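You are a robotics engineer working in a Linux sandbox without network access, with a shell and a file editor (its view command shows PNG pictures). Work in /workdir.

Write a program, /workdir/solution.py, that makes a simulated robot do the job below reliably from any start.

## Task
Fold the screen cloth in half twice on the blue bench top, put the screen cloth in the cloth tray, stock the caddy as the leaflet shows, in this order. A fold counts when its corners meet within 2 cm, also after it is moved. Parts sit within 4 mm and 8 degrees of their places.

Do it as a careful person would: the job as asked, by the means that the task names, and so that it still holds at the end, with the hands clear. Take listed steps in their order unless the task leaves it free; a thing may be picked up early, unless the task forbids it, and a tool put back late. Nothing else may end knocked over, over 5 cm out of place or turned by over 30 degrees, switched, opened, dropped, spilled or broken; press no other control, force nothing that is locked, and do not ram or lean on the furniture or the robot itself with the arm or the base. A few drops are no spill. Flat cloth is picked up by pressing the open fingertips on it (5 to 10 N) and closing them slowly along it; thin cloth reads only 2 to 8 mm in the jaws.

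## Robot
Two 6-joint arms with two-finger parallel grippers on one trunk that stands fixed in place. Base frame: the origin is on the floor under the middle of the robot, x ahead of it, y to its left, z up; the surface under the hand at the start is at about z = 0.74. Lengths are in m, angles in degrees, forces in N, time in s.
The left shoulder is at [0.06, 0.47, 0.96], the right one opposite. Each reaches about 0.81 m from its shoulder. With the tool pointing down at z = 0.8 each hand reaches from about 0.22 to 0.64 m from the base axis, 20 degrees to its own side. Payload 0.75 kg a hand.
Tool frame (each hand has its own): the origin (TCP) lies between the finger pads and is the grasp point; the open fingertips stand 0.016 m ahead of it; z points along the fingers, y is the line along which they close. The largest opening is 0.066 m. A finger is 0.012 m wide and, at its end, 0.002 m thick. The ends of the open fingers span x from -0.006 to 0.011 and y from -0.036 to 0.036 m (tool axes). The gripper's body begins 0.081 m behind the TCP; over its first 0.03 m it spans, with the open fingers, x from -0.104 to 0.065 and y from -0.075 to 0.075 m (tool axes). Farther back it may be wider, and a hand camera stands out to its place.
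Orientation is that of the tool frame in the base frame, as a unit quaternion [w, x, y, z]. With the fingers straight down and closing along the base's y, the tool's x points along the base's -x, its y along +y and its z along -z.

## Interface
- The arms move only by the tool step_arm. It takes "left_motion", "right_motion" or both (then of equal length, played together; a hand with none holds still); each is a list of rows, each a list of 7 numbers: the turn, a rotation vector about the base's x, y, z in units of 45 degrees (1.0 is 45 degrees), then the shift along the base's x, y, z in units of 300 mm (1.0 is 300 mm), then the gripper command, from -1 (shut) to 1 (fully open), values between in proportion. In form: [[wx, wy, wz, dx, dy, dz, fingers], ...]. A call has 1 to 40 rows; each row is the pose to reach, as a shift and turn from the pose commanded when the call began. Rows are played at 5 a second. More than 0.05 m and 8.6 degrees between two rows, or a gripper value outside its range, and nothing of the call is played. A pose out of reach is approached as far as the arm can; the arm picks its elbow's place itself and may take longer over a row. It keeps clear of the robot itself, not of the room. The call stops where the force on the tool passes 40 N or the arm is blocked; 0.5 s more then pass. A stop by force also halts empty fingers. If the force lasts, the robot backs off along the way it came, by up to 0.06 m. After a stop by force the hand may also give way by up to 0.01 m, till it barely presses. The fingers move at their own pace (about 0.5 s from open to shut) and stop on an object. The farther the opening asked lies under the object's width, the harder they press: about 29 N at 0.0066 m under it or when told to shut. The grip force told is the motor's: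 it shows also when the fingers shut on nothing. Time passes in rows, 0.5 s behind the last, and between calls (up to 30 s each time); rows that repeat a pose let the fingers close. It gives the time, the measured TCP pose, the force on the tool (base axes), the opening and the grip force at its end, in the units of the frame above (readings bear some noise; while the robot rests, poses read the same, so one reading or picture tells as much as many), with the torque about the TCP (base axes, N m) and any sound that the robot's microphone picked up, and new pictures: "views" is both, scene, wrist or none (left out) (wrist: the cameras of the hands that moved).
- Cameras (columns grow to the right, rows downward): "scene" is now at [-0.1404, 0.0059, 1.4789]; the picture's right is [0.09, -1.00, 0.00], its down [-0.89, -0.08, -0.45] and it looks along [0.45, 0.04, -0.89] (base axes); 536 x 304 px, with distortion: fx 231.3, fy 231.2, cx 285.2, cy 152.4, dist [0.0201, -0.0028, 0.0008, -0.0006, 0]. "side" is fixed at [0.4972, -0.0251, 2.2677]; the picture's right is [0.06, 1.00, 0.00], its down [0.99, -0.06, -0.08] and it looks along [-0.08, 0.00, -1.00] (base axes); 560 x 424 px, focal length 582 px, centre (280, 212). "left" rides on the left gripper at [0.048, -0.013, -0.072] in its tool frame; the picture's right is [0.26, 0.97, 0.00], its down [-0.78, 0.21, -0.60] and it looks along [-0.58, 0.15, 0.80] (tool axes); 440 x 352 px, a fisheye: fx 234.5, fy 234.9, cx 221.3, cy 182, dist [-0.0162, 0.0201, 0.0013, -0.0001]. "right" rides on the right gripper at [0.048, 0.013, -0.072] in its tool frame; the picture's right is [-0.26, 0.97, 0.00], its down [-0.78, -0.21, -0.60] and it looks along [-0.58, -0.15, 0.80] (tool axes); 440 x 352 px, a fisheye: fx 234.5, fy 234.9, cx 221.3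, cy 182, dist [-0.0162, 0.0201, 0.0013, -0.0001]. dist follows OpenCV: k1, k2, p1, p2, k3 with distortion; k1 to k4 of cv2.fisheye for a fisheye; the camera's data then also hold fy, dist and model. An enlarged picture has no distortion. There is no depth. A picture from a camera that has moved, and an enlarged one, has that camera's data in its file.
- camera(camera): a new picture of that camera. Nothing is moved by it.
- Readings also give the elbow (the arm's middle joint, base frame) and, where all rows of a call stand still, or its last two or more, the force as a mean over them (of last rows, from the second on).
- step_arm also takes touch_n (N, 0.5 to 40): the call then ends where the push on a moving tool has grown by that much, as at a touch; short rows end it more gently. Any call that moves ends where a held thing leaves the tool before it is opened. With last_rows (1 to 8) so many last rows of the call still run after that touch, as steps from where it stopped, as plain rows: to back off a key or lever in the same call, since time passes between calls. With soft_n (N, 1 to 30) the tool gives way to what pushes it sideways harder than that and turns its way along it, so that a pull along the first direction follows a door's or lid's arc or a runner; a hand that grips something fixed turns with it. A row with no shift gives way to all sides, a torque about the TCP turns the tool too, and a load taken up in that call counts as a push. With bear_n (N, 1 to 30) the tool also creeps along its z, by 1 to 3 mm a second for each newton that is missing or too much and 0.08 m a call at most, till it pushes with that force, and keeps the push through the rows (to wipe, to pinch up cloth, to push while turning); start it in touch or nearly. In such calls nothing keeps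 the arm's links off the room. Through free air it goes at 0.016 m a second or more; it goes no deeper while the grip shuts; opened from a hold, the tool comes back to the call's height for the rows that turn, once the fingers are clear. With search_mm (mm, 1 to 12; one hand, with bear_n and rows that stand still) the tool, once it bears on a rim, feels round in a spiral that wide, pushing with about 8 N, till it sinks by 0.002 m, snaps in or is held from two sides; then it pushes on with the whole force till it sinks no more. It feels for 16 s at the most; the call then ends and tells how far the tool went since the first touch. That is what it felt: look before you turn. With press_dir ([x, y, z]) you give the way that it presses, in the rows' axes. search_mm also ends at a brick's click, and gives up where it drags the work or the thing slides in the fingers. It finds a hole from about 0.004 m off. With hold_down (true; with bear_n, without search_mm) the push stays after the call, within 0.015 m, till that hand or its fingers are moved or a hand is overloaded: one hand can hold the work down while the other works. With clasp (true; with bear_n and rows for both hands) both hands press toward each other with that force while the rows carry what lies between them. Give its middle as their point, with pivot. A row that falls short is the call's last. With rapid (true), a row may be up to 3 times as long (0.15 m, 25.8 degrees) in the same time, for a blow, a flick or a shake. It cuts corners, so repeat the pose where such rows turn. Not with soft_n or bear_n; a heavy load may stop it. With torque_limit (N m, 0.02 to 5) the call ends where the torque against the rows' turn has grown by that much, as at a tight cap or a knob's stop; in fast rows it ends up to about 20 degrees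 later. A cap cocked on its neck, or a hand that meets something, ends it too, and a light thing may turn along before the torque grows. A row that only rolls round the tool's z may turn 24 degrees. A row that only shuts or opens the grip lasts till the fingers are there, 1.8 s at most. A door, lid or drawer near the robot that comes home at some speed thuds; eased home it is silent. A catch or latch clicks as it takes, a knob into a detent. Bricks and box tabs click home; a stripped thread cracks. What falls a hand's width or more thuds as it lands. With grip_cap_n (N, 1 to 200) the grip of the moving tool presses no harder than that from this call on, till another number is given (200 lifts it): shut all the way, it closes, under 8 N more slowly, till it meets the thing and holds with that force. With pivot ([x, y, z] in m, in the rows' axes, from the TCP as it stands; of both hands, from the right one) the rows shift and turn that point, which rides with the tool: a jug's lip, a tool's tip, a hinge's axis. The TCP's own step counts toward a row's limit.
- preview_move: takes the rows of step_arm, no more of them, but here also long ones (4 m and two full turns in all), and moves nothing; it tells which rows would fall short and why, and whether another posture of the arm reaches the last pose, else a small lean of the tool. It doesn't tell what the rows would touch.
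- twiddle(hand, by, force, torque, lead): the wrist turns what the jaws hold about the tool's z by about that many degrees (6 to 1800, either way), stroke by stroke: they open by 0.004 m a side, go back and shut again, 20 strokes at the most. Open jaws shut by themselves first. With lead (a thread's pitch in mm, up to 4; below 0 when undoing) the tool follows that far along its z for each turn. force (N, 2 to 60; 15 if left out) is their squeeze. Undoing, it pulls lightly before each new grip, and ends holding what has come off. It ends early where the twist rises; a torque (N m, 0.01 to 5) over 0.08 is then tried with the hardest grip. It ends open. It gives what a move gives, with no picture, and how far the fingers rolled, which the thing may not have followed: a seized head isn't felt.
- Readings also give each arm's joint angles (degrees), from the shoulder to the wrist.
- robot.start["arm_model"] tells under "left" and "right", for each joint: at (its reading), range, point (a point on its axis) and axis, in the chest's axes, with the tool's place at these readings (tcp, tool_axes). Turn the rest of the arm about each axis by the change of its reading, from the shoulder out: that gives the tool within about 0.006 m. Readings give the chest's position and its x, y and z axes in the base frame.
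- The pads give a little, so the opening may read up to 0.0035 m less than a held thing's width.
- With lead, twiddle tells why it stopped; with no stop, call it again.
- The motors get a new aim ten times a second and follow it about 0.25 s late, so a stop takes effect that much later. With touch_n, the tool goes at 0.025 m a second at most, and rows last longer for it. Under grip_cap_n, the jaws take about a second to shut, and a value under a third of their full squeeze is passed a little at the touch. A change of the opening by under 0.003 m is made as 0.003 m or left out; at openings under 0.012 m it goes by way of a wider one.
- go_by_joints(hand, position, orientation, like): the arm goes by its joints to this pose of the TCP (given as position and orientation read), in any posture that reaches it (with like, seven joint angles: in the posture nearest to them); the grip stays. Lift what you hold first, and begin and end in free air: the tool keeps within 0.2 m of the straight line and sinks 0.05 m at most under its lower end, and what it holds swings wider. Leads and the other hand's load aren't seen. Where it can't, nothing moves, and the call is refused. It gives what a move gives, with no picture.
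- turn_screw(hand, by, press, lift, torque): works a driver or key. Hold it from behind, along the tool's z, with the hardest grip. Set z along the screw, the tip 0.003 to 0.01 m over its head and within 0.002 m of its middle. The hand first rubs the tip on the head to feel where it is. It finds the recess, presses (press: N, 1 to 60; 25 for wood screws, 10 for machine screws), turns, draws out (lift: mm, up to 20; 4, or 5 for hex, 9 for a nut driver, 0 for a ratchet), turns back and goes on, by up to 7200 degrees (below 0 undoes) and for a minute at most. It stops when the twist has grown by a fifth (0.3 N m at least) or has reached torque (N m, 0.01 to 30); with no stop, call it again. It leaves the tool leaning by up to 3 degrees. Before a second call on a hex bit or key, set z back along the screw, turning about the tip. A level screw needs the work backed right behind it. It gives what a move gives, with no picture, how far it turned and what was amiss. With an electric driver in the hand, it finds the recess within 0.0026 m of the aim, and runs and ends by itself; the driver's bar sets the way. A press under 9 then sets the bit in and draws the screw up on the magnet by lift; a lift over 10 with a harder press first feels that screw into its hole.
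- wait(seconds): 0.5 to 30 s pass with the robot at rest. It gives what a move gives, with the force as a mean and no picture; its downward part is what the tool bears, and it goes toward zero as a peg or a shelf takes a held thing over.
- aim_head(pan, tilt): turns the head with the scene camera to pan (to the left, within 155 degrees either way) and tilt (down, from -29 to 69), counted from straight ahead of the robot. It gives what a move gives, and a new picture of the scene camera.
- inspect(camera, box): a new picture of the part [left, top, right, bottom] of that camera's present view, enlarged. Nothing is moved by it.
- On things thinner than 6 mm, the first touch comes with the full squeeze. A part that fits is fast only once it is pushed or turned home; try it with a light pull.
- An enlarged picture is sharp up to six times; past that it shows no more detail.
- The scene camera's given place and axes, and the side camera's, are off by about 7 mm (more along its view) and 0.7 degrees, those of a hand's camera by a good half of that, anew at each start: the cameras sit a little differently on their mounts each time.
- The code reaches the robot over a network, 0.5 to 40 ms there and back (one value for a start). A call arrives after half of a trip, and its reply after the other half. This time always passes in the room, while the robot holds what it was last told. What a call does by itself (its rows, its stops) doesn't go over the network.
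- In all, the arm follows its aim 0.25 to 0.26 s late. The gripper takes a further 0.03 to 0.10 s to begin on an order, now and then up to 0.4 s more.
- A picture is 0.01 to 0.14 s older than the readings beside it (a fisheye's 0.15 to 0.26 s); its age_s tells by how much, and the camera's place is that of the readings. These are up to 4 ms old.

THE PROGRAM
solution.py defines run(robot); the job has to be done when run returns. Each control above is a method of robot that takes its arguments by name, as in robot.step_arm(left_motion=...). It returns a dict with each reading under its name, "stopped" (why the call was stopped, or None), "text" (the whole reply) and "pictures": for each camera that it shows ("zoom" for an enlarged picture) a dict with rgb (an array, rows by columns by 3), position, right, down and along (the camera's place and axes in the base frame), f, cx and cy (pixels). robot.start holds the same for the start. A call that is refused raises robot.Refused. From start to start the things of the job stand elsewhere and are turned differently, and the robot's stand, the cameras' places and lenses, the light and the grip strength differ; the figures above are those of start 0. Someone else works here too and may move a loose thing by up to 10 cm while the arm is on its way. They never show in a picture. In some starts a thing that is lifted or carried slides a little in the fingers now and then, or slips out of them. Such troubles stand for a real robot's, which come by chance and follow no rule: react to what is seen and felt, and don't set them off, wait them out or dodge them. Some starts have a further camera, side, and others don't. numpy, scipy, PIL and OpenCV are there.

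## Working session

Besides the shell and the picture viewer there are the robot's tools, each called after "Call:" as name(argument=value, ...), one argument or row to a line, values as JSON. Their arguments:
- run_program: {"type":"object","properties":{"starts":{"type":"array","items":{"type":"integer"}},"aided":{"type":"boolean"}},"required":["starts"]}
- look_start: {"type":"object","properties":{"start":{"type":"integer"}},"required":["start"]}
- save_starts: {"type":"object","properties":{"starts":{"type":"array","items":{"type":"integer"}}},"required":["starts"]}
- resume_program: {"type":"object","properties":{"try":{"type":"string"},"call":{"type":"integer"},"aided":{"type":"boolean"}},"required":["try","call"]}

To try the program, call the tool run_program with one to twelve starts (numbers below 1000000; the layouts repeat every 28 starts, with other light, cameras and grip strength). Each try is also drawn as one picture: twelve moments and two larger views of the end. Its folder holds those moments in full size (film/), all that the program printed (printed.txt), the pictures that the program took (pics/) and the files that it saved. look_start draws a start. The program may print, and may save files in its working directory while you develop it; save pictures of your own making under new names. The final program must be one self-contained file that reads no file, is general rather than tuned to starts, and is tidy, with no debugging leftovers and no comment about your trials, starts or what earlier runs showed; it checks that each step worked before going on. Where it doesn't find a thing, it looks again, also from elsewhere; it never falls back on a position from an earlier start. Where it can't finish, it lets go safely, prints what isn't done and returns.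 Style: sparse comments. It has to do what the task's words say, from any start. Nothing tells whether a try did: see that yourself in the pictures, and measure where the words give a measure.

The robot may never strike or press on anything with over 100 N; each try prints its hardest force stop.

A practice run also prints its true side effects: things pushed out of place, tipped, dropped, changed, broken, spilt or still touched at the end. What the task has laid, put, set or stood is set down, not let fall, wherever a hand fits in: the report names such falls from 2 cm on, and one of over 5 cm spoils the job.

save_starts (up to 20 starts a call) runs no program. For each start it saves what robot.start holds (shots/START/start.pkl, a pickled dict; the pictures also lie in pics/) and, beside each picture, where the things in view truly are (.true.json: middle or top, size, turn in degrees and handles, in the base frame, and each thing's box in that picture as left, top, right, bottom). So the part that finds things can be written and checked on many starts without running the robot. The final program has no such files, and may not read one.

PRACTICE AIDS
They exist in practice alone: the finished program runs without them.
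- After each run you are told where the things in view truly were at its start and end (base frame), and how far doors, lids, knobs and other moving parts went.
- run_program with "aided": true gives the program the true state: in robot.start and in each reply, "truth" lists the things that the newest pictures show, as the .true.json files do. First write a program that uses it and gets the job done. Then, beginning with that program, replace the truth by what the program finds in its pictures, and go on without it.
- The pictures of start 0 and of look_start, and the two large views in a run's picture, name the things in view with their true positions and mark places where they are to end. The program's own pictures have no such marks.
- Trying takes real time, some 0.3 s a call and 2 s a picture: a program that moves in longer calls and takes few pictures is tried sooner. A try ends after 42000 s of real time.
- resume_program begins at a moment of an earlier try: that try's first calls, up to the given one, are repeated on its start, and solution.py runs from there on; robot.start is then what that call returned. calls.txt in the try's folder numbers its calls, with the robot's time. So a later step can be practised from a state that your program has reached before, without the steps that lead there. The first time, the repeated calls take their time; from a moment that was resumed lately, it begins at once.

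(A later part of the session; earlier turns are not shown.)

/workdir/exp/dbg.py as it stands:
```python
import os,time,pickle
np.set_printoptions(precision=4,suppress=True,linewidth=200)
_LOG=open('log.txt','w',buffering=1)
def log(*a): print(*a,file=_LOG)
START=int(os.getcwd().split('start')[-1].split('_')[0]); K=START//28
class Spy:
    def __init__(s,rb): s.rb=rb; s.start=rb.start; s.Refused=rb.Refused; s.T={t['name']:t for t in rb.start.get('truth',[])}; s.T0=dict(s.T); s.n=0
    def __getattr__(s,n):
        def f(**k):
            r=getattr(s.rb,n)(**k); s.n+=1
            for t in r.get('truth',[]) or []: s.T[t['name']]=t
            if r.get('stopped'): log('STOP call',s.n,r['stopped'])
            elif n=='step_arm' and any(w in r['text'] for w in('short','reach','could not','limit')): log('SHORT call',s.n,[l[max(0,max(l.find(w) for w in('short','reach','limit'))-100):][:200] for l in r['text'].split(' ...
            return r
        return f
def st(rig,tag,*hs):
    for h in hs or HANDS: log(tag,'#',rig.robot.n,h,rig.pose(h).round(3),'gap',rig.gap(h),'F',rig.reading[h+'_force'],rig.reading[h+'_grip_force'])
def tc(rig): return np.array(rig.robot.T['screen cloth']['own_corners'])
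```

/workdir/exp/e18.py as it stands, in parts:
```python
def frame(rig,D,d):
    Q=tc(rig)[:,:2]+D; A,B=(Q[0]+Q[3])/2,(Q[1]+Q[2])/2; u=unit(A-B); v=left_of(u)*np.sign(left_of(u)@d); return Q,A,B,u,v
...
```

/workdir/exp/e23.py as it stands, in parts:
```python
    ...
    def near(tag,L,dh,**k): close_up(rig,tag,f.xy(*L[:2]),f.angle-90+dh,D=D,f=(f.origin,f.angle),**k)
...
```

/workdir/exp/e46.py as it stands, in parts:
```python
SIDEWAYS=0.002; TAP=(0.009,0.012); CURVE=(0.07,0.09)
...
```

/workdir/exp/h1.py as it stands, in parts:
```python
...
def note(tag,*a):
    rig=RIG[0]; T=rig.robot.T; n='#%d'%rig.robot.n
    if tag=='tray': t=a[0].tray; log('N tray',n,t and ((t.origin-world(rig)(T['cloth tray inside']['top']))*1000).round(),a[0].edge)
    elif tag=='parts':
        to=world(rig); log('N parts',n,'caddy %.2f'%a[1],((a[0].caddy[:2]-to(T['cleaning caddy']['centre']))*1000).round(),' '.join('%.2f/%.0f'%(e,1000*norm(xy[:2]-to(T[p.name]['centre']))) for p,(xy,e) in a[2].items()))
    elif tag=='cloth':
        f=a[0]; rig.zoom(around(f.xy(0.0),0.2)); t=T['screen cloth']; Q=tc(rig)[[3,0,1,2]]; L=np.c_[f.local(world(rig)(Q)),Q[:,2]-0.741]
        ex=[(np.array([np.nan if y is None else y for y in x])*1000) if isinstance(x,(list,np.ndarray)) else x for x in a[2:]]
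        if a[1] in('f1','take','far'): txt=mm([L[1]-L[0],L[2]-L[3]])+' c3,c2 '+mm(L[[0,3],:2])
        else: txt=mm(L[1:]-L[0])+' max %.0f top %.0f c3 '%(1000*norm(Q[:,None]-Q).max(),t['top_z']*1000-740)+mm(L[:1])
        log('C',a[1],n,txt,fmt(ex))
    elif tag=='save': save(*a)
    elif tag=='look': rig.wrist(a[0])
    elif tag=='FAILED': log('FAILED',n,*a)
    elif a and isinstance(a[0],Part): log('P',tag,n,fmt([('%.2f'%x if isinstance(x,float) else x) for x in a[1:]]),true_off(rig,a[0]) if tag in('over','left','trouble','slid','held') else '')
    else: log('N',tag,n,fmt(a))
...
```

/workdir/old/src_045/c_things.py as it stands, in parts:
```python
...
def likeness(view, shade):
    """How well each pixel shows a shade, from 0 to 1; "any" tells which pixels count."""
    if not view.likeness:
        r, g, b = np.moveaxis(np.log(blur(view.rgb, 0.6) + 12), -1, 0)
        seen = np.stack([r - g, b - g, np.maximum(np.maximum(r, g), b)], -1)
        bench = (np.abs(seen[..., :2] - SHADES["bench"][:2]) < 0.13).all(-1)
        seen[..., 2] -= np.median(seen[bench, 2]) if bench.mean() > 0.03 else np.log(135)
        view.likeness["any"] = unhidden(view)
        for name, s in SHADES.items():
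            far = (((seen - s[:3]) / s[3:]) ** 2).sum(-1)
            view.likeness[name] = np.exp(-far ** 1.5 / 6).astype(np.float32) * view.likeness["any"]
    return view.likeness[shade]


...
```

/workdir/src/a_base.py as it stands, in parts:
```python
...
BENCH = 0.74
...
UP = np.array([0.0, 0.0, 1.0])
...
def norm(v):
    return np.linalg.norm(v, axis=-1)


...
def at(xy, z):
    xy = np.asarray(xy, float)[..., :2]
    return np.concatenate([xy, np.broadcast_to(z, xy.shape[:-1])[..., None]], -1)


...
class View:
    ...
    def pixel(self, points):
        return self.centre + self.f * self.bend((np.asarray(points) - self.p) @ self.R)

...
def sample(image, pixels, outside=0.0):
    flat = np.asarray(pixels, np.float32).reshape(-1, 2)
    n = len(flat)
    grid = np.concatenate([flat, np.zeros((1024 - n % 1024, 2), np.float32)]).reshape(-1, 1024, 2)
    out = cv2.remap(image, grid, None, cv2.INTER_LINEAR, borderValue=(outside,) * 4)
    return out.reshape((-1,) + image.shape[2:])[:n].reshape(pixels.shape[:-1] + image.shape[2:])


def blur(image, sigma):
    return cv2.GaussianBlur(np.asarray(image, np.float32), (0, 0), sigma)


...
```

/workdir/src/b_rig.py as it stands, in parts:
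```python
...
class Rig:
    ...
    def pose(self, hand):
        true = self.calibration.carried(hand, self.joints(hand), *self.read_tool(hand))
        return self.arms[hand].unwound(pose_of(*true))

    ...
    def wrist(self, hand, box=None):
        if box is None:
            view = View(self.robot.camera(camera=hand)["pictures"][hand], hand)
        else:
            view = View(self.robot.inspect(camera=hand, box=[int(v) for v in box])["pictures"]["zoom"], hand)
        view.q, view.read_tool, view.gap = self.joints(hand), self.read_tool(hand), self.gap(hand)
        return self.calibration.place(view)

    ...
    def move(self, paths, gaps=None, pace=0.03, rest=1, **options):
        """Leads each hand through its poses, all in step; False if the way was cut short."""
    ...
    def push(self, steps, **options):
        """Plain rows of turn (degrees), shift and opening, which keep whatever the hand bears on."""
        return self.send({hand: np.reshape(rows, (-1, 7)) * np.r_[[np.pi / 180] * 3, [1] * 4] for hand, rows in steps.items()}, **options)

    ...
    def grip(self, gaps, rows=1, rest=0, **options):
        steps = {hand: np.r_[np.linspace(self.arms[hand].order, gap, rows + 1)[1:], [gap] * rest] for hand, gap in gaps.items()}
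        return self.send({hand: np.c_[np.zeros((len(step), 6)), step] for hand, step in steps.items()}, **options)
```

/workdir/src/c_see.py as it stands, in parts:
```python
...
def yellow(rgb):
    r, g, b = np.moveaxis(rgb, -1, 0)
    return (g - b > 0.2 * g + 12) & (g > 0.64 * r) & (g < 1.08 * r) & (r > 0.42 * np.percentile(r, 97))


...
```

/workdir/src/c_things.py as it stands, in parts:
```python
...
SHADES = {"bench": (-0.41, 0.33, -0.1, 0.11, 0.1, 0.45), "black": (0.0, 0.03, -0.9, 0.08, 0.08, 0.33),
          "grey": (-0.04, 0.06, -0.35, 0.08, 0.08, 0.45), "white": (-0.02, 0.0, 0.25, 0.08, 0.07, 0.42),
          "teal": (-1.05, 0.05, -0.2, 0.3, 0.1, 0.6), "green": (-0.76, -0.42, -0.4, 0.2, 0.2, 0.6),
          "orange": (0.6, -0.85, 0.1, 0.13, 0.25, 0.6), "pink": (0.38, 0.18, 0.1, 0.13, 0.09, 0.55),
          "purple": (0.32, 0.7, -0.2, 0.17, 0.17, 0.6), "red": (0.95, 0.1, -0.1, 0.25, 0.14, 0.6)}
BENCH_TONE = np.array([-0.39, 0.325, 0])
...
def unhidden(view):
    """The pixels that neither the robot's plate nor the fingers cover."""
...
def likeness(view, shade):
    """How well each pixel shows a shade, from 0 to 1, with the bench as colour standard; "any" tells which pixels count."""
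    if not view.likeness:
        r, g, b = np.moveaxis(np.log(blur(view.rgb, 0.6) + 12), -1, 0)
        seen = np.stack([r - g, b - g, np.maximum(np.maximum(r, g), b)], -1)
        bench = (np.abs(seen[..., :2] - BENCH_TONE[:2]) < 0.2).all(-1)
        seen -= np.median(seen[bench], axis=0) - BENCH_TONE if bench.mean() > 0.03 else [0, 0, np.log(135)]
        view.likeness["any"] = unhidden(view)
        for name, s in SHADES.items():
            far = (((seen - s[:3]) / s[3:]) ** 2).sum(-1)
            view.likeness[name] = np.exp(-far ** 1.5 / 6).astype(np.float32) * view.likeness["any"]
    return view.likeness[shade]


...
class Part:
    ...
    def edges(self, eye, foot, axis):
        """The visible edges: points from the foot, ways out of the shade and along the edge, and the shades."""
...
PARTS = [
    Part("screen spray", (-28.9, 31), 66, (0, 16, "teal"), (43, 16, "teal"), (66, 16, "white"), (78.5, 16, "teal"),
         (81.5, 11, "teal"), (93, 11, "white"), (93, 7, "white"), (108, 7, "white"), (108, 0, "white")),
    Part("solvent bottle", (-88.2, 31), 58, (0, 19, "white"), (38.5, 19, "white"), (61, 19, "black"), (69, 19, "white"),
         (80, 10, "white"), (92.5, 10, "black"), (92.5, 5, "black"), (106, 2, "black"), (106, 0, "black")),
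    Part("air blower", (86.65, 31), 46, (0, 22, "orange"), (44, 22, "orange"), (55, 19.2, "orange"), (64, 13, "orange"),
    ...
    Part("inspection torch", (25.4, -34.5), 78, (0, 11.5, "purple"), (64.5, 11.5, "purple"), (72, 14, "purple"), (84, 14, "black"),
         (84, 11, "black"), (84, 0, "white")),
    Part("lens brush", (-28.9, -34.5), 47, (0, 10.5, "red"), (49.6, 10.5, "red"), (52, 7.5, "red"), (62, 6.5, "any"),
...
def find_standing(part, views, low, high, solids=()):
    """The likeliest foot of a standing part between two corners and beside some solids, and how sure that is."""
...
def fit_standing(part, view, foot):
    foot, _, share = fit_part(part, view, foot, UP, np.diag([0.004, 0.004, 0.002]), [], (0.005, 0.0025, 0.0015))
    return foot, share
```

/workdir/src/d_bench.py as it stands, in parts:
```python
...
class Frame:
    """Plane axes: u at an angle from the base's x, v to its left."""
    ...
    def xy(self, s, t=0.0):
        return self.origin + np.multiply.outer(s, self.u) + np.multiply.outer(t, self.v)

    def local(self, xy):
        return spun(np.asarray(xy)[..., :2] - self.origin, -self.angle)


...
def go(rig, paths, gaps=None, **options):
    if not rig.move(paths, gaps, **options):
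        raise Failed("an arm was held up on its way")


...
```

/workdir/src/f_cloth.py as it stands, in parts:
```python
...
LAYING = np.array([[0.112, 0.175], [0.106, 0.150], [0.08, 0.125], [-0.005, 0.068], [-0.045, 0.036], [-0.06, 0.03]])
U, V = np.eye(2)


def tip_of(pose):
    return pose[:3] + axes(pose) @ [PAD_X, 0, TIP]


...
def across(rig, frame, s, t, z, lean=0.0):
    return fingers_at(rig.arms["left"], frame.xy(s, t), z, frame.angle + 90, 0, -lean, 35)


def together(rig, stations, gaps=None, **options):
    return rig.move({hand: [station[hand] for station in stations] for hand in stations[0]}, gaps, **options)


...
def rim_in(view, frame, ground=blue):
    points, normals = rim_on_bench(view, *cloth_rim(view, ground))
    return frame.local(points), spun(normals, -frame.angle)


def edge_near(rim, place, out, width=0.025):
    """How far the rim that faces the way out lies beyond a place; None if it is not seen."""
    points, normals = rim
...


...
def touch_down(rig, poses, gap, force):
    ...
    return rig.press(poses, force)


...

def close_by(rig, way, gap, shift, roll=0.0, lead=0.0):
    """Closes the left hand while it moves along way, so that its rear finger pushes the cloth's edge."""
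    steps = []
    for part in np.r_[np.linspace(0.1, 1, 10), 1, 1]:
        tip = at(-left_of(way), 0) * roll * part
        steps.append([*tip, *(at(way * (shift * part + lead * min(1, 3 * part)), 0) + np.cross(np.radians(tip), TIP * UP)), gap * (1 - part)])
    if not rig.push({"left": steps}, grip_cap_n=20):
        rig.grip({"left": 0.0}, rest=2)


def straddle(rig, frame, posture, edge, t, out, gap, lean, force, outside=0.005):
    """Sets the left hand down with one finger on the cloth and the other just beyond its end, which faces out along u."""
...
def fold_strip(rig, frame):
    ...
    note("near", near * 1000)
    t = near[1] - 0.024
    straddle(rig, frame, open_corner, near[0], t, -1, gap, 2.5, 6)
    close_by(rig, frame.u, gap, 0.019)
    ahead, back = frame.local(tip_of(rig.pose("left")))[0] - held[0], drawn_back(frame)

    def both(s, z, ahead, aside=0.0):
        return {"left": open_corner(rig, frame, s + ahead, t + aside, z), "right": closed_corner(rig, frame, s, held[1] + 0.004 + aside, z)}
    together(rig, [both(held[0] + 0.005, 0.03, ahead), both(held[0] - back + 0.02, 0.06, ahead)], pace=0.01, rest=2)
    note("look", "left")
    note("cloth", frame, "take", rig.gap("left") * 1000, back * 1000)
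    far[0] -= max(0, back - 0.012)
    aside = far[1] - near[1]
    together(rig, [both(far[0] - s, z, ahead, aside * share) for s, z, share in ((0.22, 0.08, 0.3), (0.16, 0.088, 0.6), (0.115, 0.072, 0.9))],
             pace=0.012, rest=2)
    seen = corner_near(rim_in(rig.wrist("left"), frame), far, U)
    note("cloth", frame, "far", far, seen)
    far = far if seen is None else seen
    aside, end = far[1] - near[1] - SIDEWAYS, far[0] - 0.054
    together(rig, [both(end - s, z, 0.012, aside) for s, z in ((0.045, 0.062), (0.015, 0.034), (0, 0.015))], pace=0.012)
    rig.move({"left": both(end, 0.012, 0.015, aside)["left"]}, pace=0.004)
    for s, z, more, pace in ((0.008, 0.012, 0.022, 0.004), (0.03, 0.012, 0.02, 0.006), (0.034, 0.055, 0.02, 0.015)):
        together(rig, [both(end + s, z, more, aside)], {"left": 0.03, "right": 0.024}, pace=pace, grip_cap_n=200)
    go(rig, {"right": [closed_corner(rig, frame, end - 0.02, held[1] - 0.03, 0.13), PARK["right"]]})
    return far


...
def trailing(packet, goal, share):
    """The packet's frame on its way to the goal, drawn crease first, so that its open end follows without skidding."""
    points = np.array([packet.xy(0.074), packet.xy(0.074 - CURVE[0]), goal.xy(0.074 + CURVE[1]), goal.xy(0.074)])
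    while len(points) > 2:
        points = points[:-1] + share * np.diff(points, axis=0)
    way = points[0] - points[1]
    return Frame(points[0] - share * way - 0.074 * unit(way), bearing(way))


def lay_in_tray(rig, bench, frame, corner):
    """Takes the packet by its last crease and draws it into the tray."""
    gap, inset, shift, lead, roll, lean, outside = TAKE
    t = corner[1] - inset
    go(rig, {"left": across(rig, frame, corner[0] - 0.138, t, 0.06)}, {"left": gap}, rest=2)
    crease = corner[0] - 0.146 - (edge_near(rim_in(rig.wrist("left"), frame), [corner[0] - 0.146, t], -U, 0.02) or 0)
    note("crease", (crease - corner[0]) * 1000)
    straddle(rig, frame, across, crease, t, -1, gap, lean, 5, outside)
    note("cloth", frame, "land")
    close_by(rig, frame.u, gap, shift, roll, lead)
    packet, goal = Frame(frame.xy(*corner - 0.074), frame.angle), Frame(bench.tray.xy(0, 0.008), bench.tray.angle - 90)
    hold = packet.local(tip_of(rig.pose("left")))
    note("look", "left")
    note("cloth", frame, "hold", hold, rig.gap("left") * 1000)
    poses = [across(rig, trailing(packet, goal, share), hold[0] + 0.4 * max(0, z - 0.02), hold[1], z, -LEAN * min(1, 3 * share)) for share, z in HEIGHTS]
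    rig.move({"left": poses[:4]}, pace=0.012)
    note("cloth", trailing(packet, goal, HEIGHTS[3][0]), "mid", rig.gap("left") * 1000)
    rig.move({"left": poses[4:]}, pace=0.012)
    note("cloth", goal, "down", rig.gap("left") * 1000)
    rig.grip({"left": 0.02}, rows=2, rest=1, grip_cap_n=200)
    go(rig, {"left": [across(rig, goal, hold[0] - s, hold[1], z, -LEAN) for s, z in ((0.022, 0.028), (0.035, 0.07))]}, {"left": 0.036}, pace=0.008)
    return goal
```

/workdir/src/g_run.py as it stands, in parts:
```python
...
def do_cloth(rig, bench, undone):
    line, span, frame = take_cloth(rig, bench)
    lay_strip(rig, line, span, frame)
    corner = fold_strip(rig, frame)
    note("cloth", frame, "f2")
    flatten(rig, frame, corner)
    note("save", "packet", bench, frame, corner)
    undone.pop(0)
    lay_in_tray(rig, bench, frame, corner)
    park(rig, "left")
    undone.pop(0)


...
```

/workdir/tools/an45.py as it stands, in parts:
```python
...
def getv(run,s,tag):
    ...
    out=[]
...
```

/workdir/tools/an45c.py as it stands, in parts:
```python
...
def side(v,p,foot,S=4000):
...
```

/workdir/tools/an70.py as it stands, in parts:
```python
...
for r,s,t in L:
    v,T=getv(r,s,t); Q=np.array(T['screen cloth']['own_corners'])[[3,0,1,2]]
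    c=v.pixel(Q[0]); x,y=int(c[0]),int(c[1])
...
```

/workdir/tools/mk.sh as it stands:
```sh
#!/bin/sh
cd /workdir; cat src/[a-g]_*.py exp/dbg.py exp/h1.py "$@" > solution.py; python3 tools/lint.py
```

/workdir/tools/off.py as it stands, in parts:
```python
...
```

View /tmp/m.png

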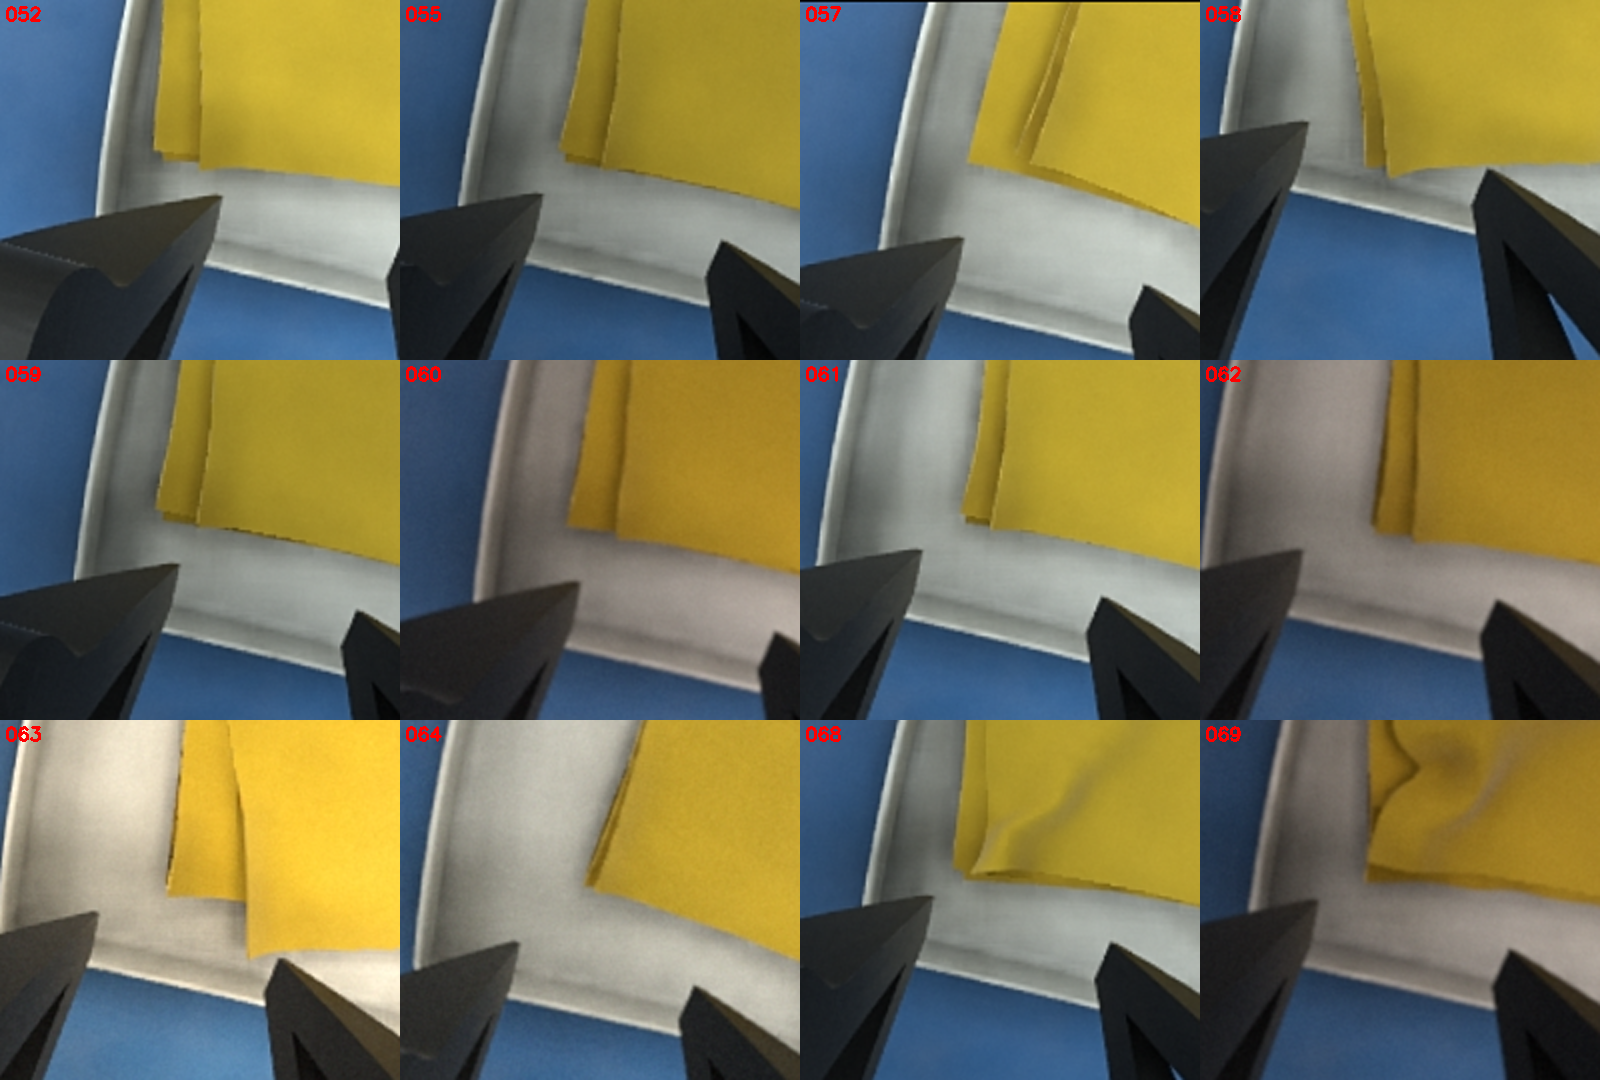

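```bash
cd /workdir/tools && grep -E "^P (stand|down)" ../runs/051_start76/log.txt | head -6; cat > an71.py <<'E'
from an45 import *
import re
def mk(k0,k1,tmax):
  def likeness(view, shade):
    if not view.likeness:
        r, g, b = np.moveaxis(np.log(blur(view.rgb, 0.6) + 12), -1, 0)
        seen = np.stack([r - g, b - g, np.maximum(np.maximum(r, g), b)], -1)
        bench = (np.abs(seen[..., :2] - BENCH_TONE[:2]) < 0.2).all(-1)
        seen -= np.median(seen[bench], axis=0) - BENCH_TONE if bench.mean() > 0.03 else [0, 0, np.log(135)]
        view.likeness["any"] = unhidden(view)
        for name, s in SHADES.items():
            off=seen-s[:3]
            tint=np.clip(off@BENCH_TONE/(BENCH_TONE@BENCH_TONE),0,np.clip(k0*(k1-off[...,2]),0,tmax))*(name!='bench')
            far = (((off-tint[...,None]*BENCH_TONE) / s[3:]) ** 2).sum(-1)
            view.likeness[name] = np.exp(-far ** 1.5 / 6).astype(np.float32) * view.likeness["any"]
    return view.likeness[shade]
  return likeness
cases=[]
for d in sorted(glob.glob('/workdir/runs/05[01]_*')):
    run,s=d.split('/')[-1].split('_start'); name=None
    for l in open(d+'/log.txt'):
        if l.startswith('N --- '): name=[p for p in PARTS if p.name in l][0]
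        if l.startswith('P stand'): cases.append((run,s,re.search(r'#(\d+)',l).group(1).zfill(3)+'r',name))
print(len(cases))
for par in ((0,0,0),(0.6,0.1,0.45),(0.5,0.3,0.4)):
    G['likeness']=mk(*par); R={}
    for run,s,tag,p in cases:
        v,T=getv(run,s,tag); c=np.array(T[p.name]['centre'][:2])
        if T[p.name]['tilt']>3: continue
        f,sure=find_standing(p,[v],c-0.03,c+0.03); f2,sh=fit_standing(p,v,f)
        R.setdefault(p.name,[]).append((sure,norm(f[:2]-f2[:2])*1000,sh,norm(f2[:2]-c)*1000))
    print(par)
    for n,r in R.items(): r=np.array(r); print('  %-16s sure %.2f %.2f  fitmove max %.1f share min %.2f mean %.2f err max %.1f'%(n,r[:,0].min(),r[:,0].mean(),r[:,1].max(),r[:,2].min(),r[:,2].mean(),r[:,3].max()))
E
python3 an71.py
```

```text
P stand #119 [1.5 0.5 0. ] 0.75 
P down #121 [ 1.4 -0.5 -3.3] 0.76 
P stand #137 [18.  -3.1  0. ] 0.51 
P down #139 [-8.   1.5  0.3] 0.18 
P stand #147 [17.7 -3.1  0. ] 0.51 
P down #149 [-7.3 -0.7  0.1] 0.17 
61
(0, 0, 0)
  air blower       sure 0.63 0.71  fitmove max 2.8 share min 0.54 mean 0.61 err max 6.1
  screen spray     sure 0.66 0.73  fitmove max 0.9 share min 0.52 mean 0.62 err max 6.8
  solvent bottle   sure 0.51 0.62  fitmove max 6.5 share min 0.15 mean 0.40 err max 20.4
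  finger cot tube  sure 0.64 0.73  fitmove max 2.8 share min 0.29 mean 0.44 err max 4.5
  sticker tub      sure 0.52 0.66  fitmove max 1.5 share min 0.31 mean 0.52 err max 5.1
  inspection torch sure 0.43 0.62  fitmove max 3.0 share min 0.33 mean 0.45 err max 5.7
  lens brush       sure 0.82 0.84  fitmove max 2.0 share min 0.33 mean 0.49 err max 6.6
  swab tube        sure 0.59 0.62  fitmove max 0.7 share min 0.43 mean 0.49 err max 4.4
(0.6, 0.1, 0.45)
  air blower       sure 0.66 0.72  fitmove max 3.0 share min 0.54 mean 0.62 err max 5.9
  screen spray     sure 0.69 0.75  fitmove max 0.9 share min 0.45 mean 0.60 err max 6.8
  solvent bottle   sure 0.55 0.71  fitmove max 2.0 share min 0.15 mean 0.54 err max 7.4
  finger cot tube  sure 0.77 0.81  fitmove max 2.1 share min 0.41 mean 0.50 err max 4.8
  sticker tub      sure 0.69 0.77  fitmove max 0.7 share min 0.61 mean 0.64 err max 5.1
  inspection torch sure 0.44 0.63  fitmove max 2.9 share min 0.36 mean 0.47 err max 5.7
  lens brush       sure 0.84 0.86  fitmove max 1.8 share min 0.60 mean 0.63 err max 6.4
  swab tube        sure 0.60 0.64  fitmove max 0.5 share min 0.40 mean 0.48 err max 4.5
(0.5, 0.3, 0.4)
  air blower       sure 0.68 0.73  fitmove max 3.0 share min 0.55 mean 0.62 err max 5.8
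  screen spray     sure 0.69 0.76  fitmove max 0.8 share min 0.48 mean 0.59 err max 6.8
  solvent bottle   sure 0.57 0.73  fitmove max 1.9 share min 0.14 mean 0.54 err max 7.5
  finger cot tube  sure 0.80 0.84  fitmove max 1.4 share min 0.43 mean 0.54 err max 5.5
  sticker tub      sure 0.71 0.79  fitmove max 0.7 share min 0.61 mean 0.64 err max 5.1
  inspection torch sure 0.45 0.64  fitmove max 2.9 share min 0.39 mean 0.50 err max 5.7
  lens brush       sure 0.86 0.87  fitmove max 2.1 share min 0.62 mean 0.66 err max 6.3
  swab tube        sure 0.61 0.65  fitmove max 0.4 share min 0.42 mean 0.47 err max 4.5
```

```bash
cd /workdir && python3 - <<'E'
import re
s=open('src/c_things.py').read()
s=s.replace('''            far = (((seen - s[:3]) / s[3:]) ** 2).sum(-1)
''','''            off = seen - s[:3]
            if name != "bench":
                tint = np.clip(off @ BENCH_TONE / (BENCH_TONE @ BENCH_TONE), 0, np.clip(0.15 - 0.5 * off[..., 2], 0, 0.4))
                off -= tint[..., None] * BENCH_TONE
            far = ((off / s[3:]) ** 2).sum(-1)
''').replace('''from 0 to 1, with the bench as colour standard; "any" tells which pixels count."""''','''from 0 to 1; "any" tells which pixels count.

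    The bench is the colour standard, and it tints what lies in shadow.
    """''')
open('src/c_things.py','w').write(s)
E
cd tools; cat > an72.py <<'E'
from an45 import *
import re
ims=[]
for d in sorted(glob.glob('/workdir/runs/05[01]_*')):
    run,s=d.split('/')[-1].split('_start'); name=None
    for l in open(d+'/log.txt'):
        if l.startswith('N --- '): p=[p for p in PARTS if p.name in l][0]
        if l.startswith('P stand'):
            tag=re.search(r'#(\d+)',l).group(1).zfill(3)+'r'
            v,T=getv(run,s,tag); c=np.array(T[p.name]['centre'][:2])
            if T[p.name]['tilt']>3: continue
            f,sure=find_standing(p,[v],c-0.03,c+0.03); f2,sh=fit_standing(p,v,f)
            if sure<0.6 or sh<0.3:
                print(run,s,tag,p.name,'%.2f %.2f'%(sure,sh),(f2[:2]-c)*1000)
                im=v.rgb.astype(np.uint8).copy(); e=p.edges(v.p,f2,UP)[0]+f2
                x,y=v.pixel(f2+UP*0.05).astype(int)
                im=cv2.resize(im,None,fx=2,fy=2,interpolation=cv2.INTER_CUBIC)
                for q in v.pixel(e): cv2.circle(im,tuple((2*q+0.5).astype(int).tolist()),1,(255,0,0),-1)
                ims.append(cv2.copyMakeBorder(im,300,300,300,300,0)[2*y+100:2*y+500,2*x+150:2*x+450])
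cv2.imwrite('/tmp/m.png',np.hstack(ims[:5])[...,::-1])
E
python3 an72.py
```

```text
050 71 220r inspection torch 0.56 0.49 [ 2.2 -1. ]
051 74 156r solvent bottle 0.82 0.27 [ 7.4 -1.4]
051 75 205r inspection torch 0.45 0.39 [-0.1 -0.1]
051 77 165r solvent bottle 0.57 0.14 [-6.4  0.3]
```

View /tmp/m.png

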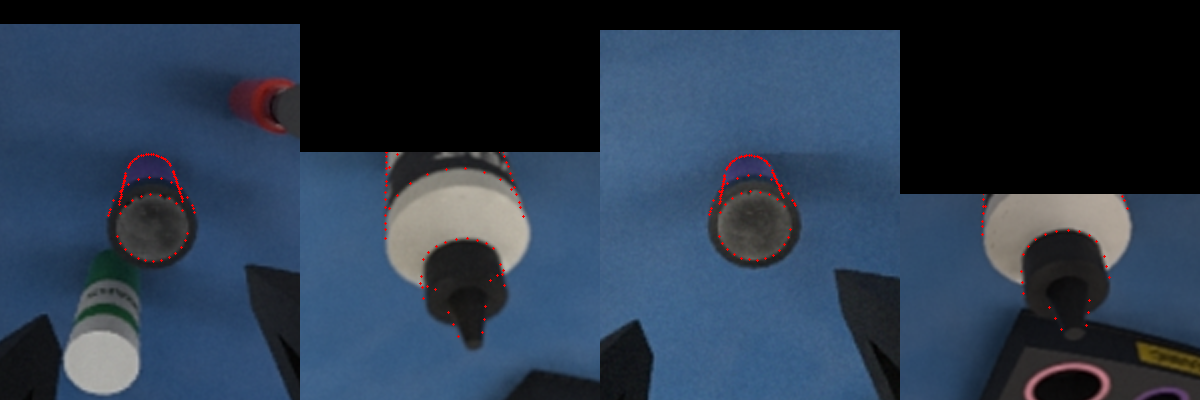

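```bash
cd /workdir && sed -i 's/(84, 11, "black"), (84, 0, "white"))/(84, 11, "black"), (84, 0, "grey"))/' src/c_things.py && cd tools && python3 an72.py; cat > an73.py <<'E'
from an45 import *
L=[('052',75,'019l'),('055',75,'044l'),('057',75,'025l'),('058',75,'019l'),('059',75,'028l'),('060',77,'029l'),('061',75,'019l'),('062',77,'020l'),('063',74,'019l'),('064',76,'019l'),('068',75,'015l'),('069',77,'016l')]
ims=[]
for r,s,t in L:
    v,T=getv(r,s,t); Q=np.array(T['screen cloth']['own_corners'])[[3,0,1,2]]
    tr=T['cloth tray inside']; 
    f=Frame(Q[0],(tr['yaw']+45)%90-45-90)
    st=np.stack(np.meshgrid(np.arange(-0.06,0.025,0.0005),np.arange(-0.07,0.035,0.0005)),-1)
    light=np.log(sample(v.rgb[...,:2].sum(-1)+20,v.pixel(at(f.xy(st[...,0],st[...,1]),0.757))))
    g=-cv2.Sobel(blur(light,1.2),cv2.CV_32F,1,0)/8; h=-cv2.Sobel(blur(light,1.2),cv2.CV_32F,0,1)/8
    im=np.clip(128+np.stack([g,0.5*(g+h),h],-1)*4000,0,255).astype(np.uint8)
    im=cv2.resize(im,None,fx=2,fy=2)
    for q,c in zip(f.local(Q),[(0,0,0),(255,0,0),(0,255,0),(0,0,255)]): cv2.circle(im,(int((q[0]+0.06)*4000),int((q[1]+0.07)*4000)),3,c,-1)
    cv2.putText(im,r,(5,20),0,0.6,(255,0,0),2); ims.append(im); print(f.local(v.p)*1000,v.p[2]-0.757)
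cv2.imwrite('/tmp/m.png',np.vstack([np.hstack(ims[i:i+4]) for i in (0,4,8)])[...,::-1])
E
python3 an73.py | head -3
```

```text
051 74 156r solvent bottle 0.82 0.27 [ 7.4 -1.4]
051 75 205r inspection torch 0.56 0.26 [ 1.  -0.4]
051 77 165r solvent bottle 0.57 0.14 [-6.4  0.3]
[-25.8 -51.8] 0.16344842798918402
[  4.3 -45.3] 0.16323701516112932
[ -7.8 -29.9] 0.16353677132391364/workdir/tools/an73.py:9: RuntimeWarning: divide by zero encountered in log
  light=np.log(sample(v.rgb[...,:2].sum(-1)+20,v.pixel(at(f.xy(st[...,0],st[...,1]),0.757))))
/workdir/tools/an73.py:11: RuntimeWarning: invalid value encountered in add
  im=np.clip(128+np.stack([g,0.5*(g+h),h],-1)*4000,0,255).astype(np.uint8)
/workdir/tools/an73.py:11: RuntimeWarning: invalid value encountered in cast
  im=np.clip(128+np.stack([g,0.5*(g+h),h],-1)*4000,0,255).astype(np.uint8)
```

View /tmp/m.png

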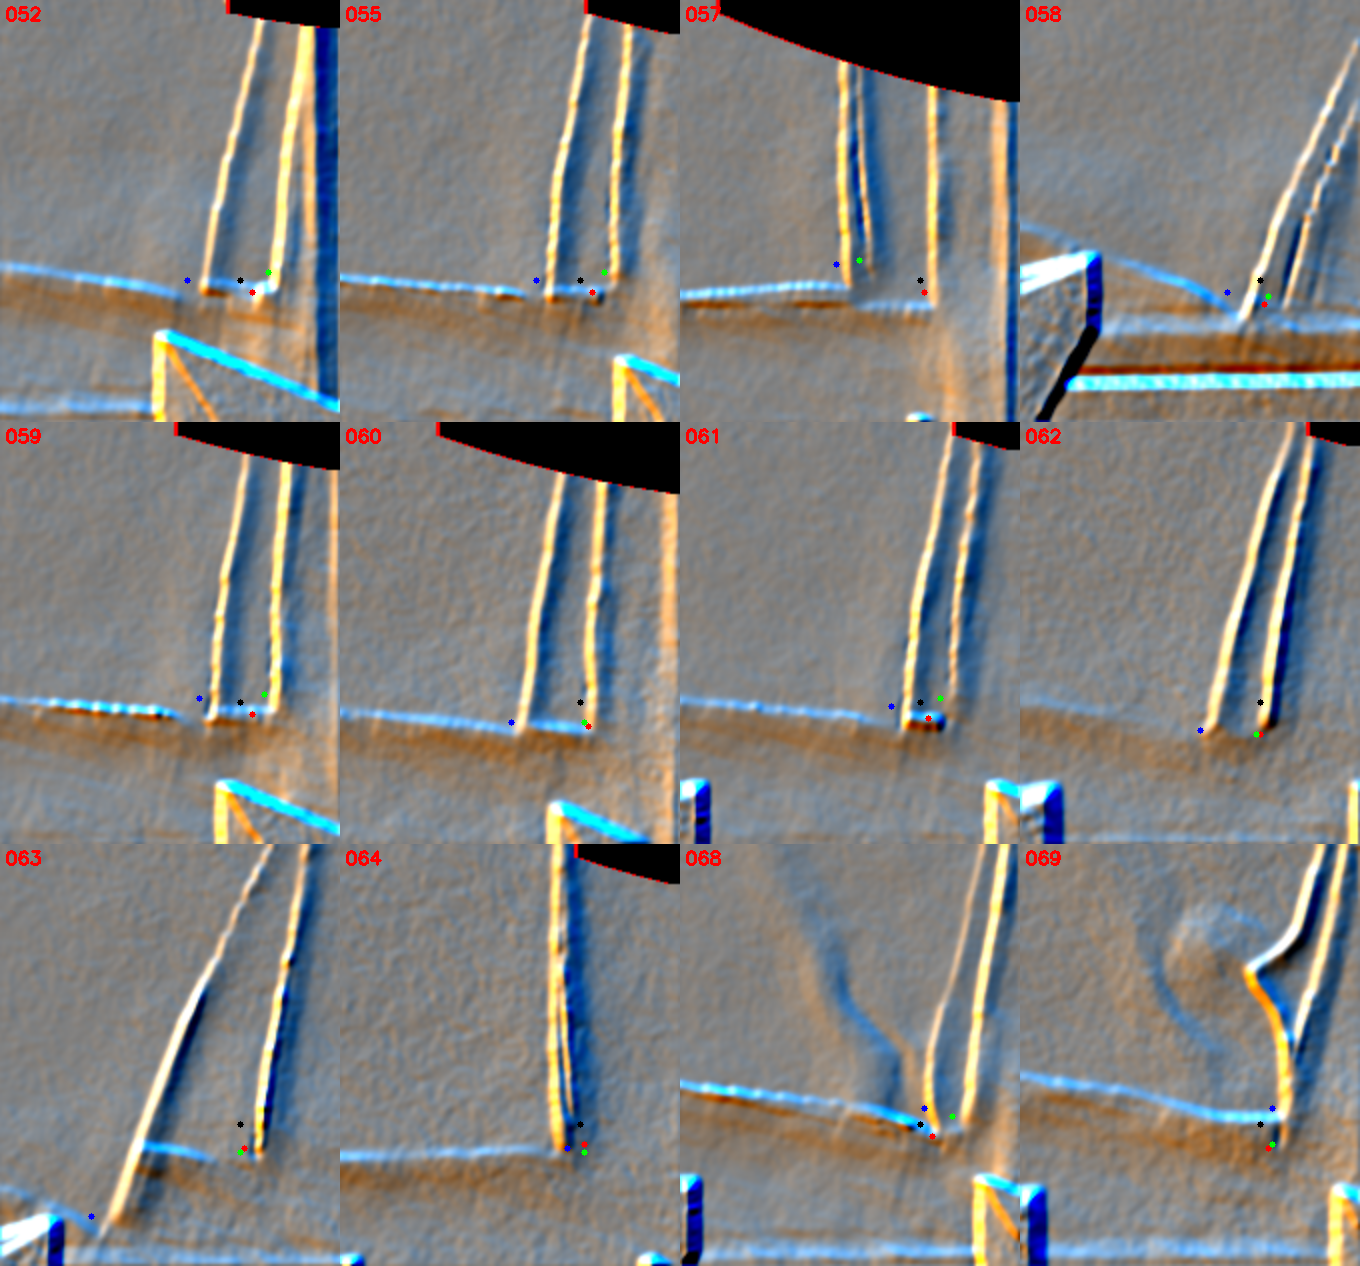

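```bash
cd /workdir/tools && cat > an74.py <<'E'
from an45 import *
THR=0.02
def layer_edges(view, frame, z, place, out, insets):
    """Where the top layer ends and where the cloth ends, along the way out, at some insets from the corner's other side."""
    steps = np.arange(-0.05, 0.04, 0.0005)
    grid = place + steps[:, None] * out - insets[:, None, None] * out[::-1]
    pixels = view.pixel(at(frame.xy(grid[..., 0], grid[..., 1]), z))
    cloth = sample(yellow(blur(view.rgb, 0.8)).astype(np.float32), pixels) > 0.5
    light = sample(np.log(view.rgb[..., :2].sum(-1) + 20), pixels)
    fall = -gaussian_filter1d(light, 1.5, order=1) + gaussian_filter1d(light, 6, order=1)
    ends = len(steps) - 1 - cloth[:, ::-1].argmax(1)
    lines = (blur(fall, 0.8) > THR) & (np.cumsum(cloth, 1) > 8)
    tops = np.where(lines.any(1), np.minimum(lines.argmax(1) + 2, ends), ends)
    return place @ out + np.median(steps[tops]), place @ out + np.median(steps[ends])
def corners(view, frame, z, corner):
    for _ in range(2):
        top, end = layer_edges(view, frame, z, corner, U, np.arange(0.004, 0.016, 0.001))
        corner = np.array([end, layer_edges(view, frame, z, np.array([end, corner[1]]), V, np.arange(0.003, 0.009, 0.001))[1]])
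    return corner, np.array([top, layer_edges(view, frame, z, np.array([top, corner[1]]), V, np.arange(0.004, 0.016, 0.001))[0]])
L=[('052',75,'019l'),('055',75,'044l'),('057',75,'025l'),('058',75,'019l'),('059',75,'028l'),('060',77,'029l'),('061',75,'019l'),('062',77,'020l'),('063',74,'019l'),('064',76,'019l'),('068',75,'015l'),('069',77,'016l'),('066',75,'018l'),('067',77,'021l'),('053',75,'040l'),('054',77,'041l')]
for r,s,t in L:
    v,T=getv(r,s,t); Q=np.array(T['screen cloth']['own_corners'])[[3,0,1,2]]
    tr=T['cloth tray inside']; f=Frame(Q[0],(tr['yaw']+45)%90-45-90); l=f.local(Q); o=''
    for THR in (0.004,0.006,0.009,0.013):
        c,top=corners(v,f,0.756,np.array([0.0,-0.005])); o+=' %s'%((top-c)*1000)
    print(r,'true',(l[3]-l[:3].max(0))*1000,o,'max %.0f'%(1000*norm(Q[:,None]-Q).max()))
E
python3 an74.py
```

```text
052 true [-20.  -3.]  [-17.5  -1.5] [-17.3  -1.5] [-17.  -1.] [-17.   -0.7] max 21
055 true [-17.  -3.]  [-15.5  -2.7] [-15.5  -2.7] [-15.5  -2.5] [-15.5  -2.5] max 18
057 true [-22.  -7.]  [-22.   -5.5] [-22.  -5.] [-22.  -5.] [-21.8  -5. ] max 26
058 true [-10.  -3.]  [-7.8 -0.2] [-7.8  0. ] [-7.8  0. ] [-7.5  0.5] max 15
059 true [-16.  -4.]  [-15.   -1.7] [-15.   -1.7] [-14.5  -1.5] [-14.5  -1.2] max 17
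060 true [-19.  -1.]  [-16.3  -0.7] [-16.   -0.5] [-16.   -0.5] [-16.   -0.2] max 23
061 true [-12.  -3.]  [-11.   -1.5] [-10.8  -1.2] [-10.5  -1. ] [-10.5  -1. ] max 15
062 true [-15.  -1.]  [-15.5  -1.2] [-15.  -1.] [-14.8  -0.7] [-14.8  -0.7] max 22
063 true [-38.  16.]  [-30.8  14.5] [-30.8  15. ] [-30.5  15.5] [-30.3  15.5] max 45
064 true [-4. -1.]  [-4.8 -1. ] [-4.8 -0.5] [-4.8 -0.5] [-4.8 -0.5] max 16
068 true [-7. -7.]  [-29.8  -8.5] [-12.3 -21.2] [-10.5  -5. ] [-10.   -4.7] max 15
069 true [ -0. -10.]  [-30.3 -13.5] [ -0.8 -25.5] [ -0.8 -25. ] [ -0.3 -25.2] max 15
066 true [-12.   0.]  [-13.8 -17.2] [  0. -21.] [  0. -21.] [  0. -21.] max 13
067 true [-14.   1.]  [-12.    1.3] [-12.    1.5] [-11.8   1.5] [-11.5   1.5] max 20
053 true [-5. -1.]  [-7.   5.5] [-7.   5.5] [-7.   5.5] [-6.5  5.5] max 24
054 true [-4. -2.]  [-6.  0.] [-5.8  0. ] [-5.5  0. ] [-5.5  0. ] max 23
```

```bash
cd /workdir && cp src/f_cloth.py old/f_cloth_069.py && python3 - <<'E'
s=open('src/f_cloth.py').read()
s=s.replace('''U, V = np.eye(2)
''','''CARRYING = np.array([[0.01, 0.012], [0.06, 0.025], [0.18, 0.036], [0.32, 0.044], [0.46, 0.048], [0.6, 0.052], [0.74, 0.052],
                     [0.88, 0.043], [1, 0.021]])
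TRAY_FLOOR = 0.004
U, V = np.eye(2)
''')
s=s.replace('''def close_by(rig, way, gap, shift, roll=0.0, lead=0.0):''','''def close_by(rig, way, gap, shift, roll=0.0, lead=0.0, force=20):''').replace('''    if not rig.push({"left": steps}, grip_cap_n=20):''','''    if not rig.push({"left": steps}, grip_cap_n=force):''')
s=s.replace('''both(held[0] - back + 0.02, 0.06, ahead)], pace''','''both(held[0] - back + 0.02, 0.06, ahead + 0.004)], pace''')
s=s.replace('''    aside, end = far[1] - near[1] - SIDEWAYS, far[0] - 0.054
''','''    aside = far[1] - near[1] - 0.002
    end = far[0] - 0.052 + 0.4 * aside
''')
s=s.replace('TAP[1]','0.012').replace('TAP[0]','0.009').replace('packet.xy(0.074 - CURVE[0]), goal.xy(0.074 + CURVE[1])','packet.xy(0.004), goal.xy(0.164)')
i=s.index('def lay_in_tray')
s=s[:i]+'''def lay_in_tray(rig, bench, frame, corner):
    """Takes the packet by its last crease and draws it into the tray; gives its frame there."""
    gap, t = 0.04, corner[1] - 0.065
    go(rig, {"left": across(rig, frame, corner[0] - 0.138, t, 0.06)}, {"left": gap}, rest=2)
    crease = corner[0] - 0.146 - (edge_near(rim_in(rig.wrist("left"), frame), [corner[0] - 0.146, t], -U, 0.02) or 0)
    note("crease", (crease - corner[0]) * 1000)
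    straddle(rig, frame, across, crease, t, -1, gap, 5, 5, 0.009)
    note("cloth", frame, "land")
    close_by(rig, frame.u, gap, 0.02, 1, 0.006, 10)
    packet, goal = Frame(frame.xy(*corner - 0.074), frame.angle), Frame(bench.tray.xy(0, 0.022), bench.tray.angle - 90)
    hold = packet.local(tip_of(rig.pose("left")))
    note("cloth", frame, "hold", hold, rig.gap("left") * 1000)
    poses = [across(rig, trailing(packet, goal, share), hold[0] + 0.4 * max(0, z - 0.02), hold[1], z, 38 * min(1, 0.3 + 10 * share))
             for share, z in CARRYING]
    rig.move({"left": poses[:4]}, pace=0.012)
    note("cloth", trailing(packet, goal, CARRYING[3, 0]), "mid", rig.gap("left") * 1000)
    rig.move({"left": poses[4:]}, pace=0.012)
    note("cloth", goal, "down", rig.gap("left") * 1000)
    rig.grip({"left": 0.02}, rows=2, rest=1, grip_cap_n=200)
    go(rig, {"left": [across(rig, goal, hold[0] - s, hold[1], z, 38) for s, z in ((0.022, 0.028), (0.035, 0.07))]}, {"left": 0.036}, pace=0.008)
    return goal


def layer_edges(view, frame, z, corner, out, inset):
    """How far along the way out the top layer and the whole cloth reach, some way in from a corner."""
    steps = np.arange(-0.05, 0.04, 0.0005)
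    grid = corner + steps[:, None] * out - np.linspace(0.004, inset, 12)[:, None, None] * out[::-1]
    pixels = view.pixel(at(frame.xy(grid[..., 0], grid[..., 1]), BENCH + z))
    cloth = sample(yellow(blur(view.rgb, 0.8)).astype(np.float32), pixels) > 0.5
    light = np.log(sample(view.rgb[..., :2].sum(-1), pixels) + 20)
    fall = gaussian_filter1d(light, 6, order=1) - gaussian_filter1d(light, 1.5, order=1)
    shadows = (blur(fall, 0.8) > 0.009) & (np.cumsum(cloth, 1) > 8)
    ends = len(steps) - 1 - cloth[:, ::-1].argmax(1)
    tops = np.where(shadows.any(1), np.minimum(shadows.argmax(1) + 2, ends), ends)
    return corner @ out + np.median(steps[[tops, ends]], axis=1)


def see_corners(rig, frame, floor, corner):
    """The packet's open corner and that of its top layer."""
    go(rig, {"left": across(rig, frame, corner[0] + 0.005, corner[1] + 0.012, floor + 0.09)}, {"left": 0.05}, rest=2)
    view, z = rig.wrist("left"), floor + 0.012
    for inset in (0.04, 0.016, 0.016):
        top, end = layer_edges(view, frame, z, corner, U, inset)
        corner = np.array([end, layer_edges(view, frame, z, np.array([end, corner[1]]), V, 0.009)[1]])
    return corner, np.array([top, layer_edges(view, frame, z, np.array([top, corner[1]]), V, 0.016)[1]])


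def draw_top(rig, frame, floor, corner, top):
    """Pinches the top layer alone at its corner and lays that on the others."""
    def fingers(s, t, z):
        return {"left": across(rig, frame, s, t - 0.022, floor + z, 2)}
    gap = 0.038
    s, t = top[0] + 0.004 - gap / 2, top[1]
    go(rig, fingers(s, t, 0.05), {"left": gap})
    touch_down(rig, fingers(s, t, 0.004), gap, 3)
    close_by(rig, -frame.u, gap, 0.018)
    rig.move(fingers(frame.local(tip_of(rig.pose("left")))[0], t, 0.022), pace=0.005)
    note("cloth", frame, "pinched", rig.gap("left") * 1000)
    s, t = corner[0] - 0.033, corner[1] + 0.003
    together(rig, [fingers(s, t, 0.02), fingers(s, t, 0.011)], pace=0.005)
    rig.move(fingers(s + 0.012, t, 0.012), {"left": 0.024}, pace=0.003, grip_cap_n=200)
    together(rig, [fingers(s + 0.022, t, 0.013), fingers(s + 0.022, t, 0.05)], pace=0.006)


def even_up(rig, frame, floor, corner):
    """Draws the top layer out as long as it falls short; gives the open corner and whether the layers meet there."""
    for last in (False, False, True):
        corner, top = see_corners(rig, frame, floor, corner)
        note("cloth", frame, "seen", corner, top - corner)
        if norm(top - corner) < 0.013 or last:
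            return corner, norm(top - corner) < 0.02
        draw_top(rig, frame, floor, corner, top)
'''
open('src/f_cloth.py','w').write(s)
s=open('src/g_run.py').read()
s=s.replace('''    note("save", "packet", bench, frame, corner)
    undone.pop(0)
    lay_in_tray(rig, bench, frame, corner)
''','''    corner, _ = even_up(rig, frame, 0.0, corner)
    note("save", "packet", bench, frame, corner)
    undone.pop(0)
    frame = lay_in_tray(rig, bench, frame, corner)
    note("save", "tray", bench, frame)
    even_up(rig, frame, TRAY_FLOOR, np.array([0.074, 0.068]))
''')
open('src/g_run.py','w').write(s)
s=open('exp/dbg.py').read()
s=s.replace('''            for t in r.get('truth',[]) or []: s.T[t['name']]=t
''','''            for t in r.get('truth',[]) or []:
                o=s.T.get(t['name']); key='centre' if 'centre' in t else 'top'
                if o and key in t and t['name']!='screen cloth' and abs(o[key][2]-t[key][2])<0.002 and abs(t[key][2]-s.T0.get(t['name'],o)[key][2])<0.002 and np.hypot(*(np.array(o[key])-t[key])[:2])>0.008: log('MOVED call',s.n,t['name'],o[key],t[key])
                if o and t['name']=='screen cloth' and min(o['lies_open'],t['lies_open'])>0.95 and np.hypot(*(np.array(o[key])-t[key])[:2])>0.008: log('MOVED call',s.n,t['name'],o[key],t[key])
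                s.T[t['name']]=t
''')
open('exp/dbg.py','w').write(s)
E
tools/mk.sh
```

```text
(no output)
```

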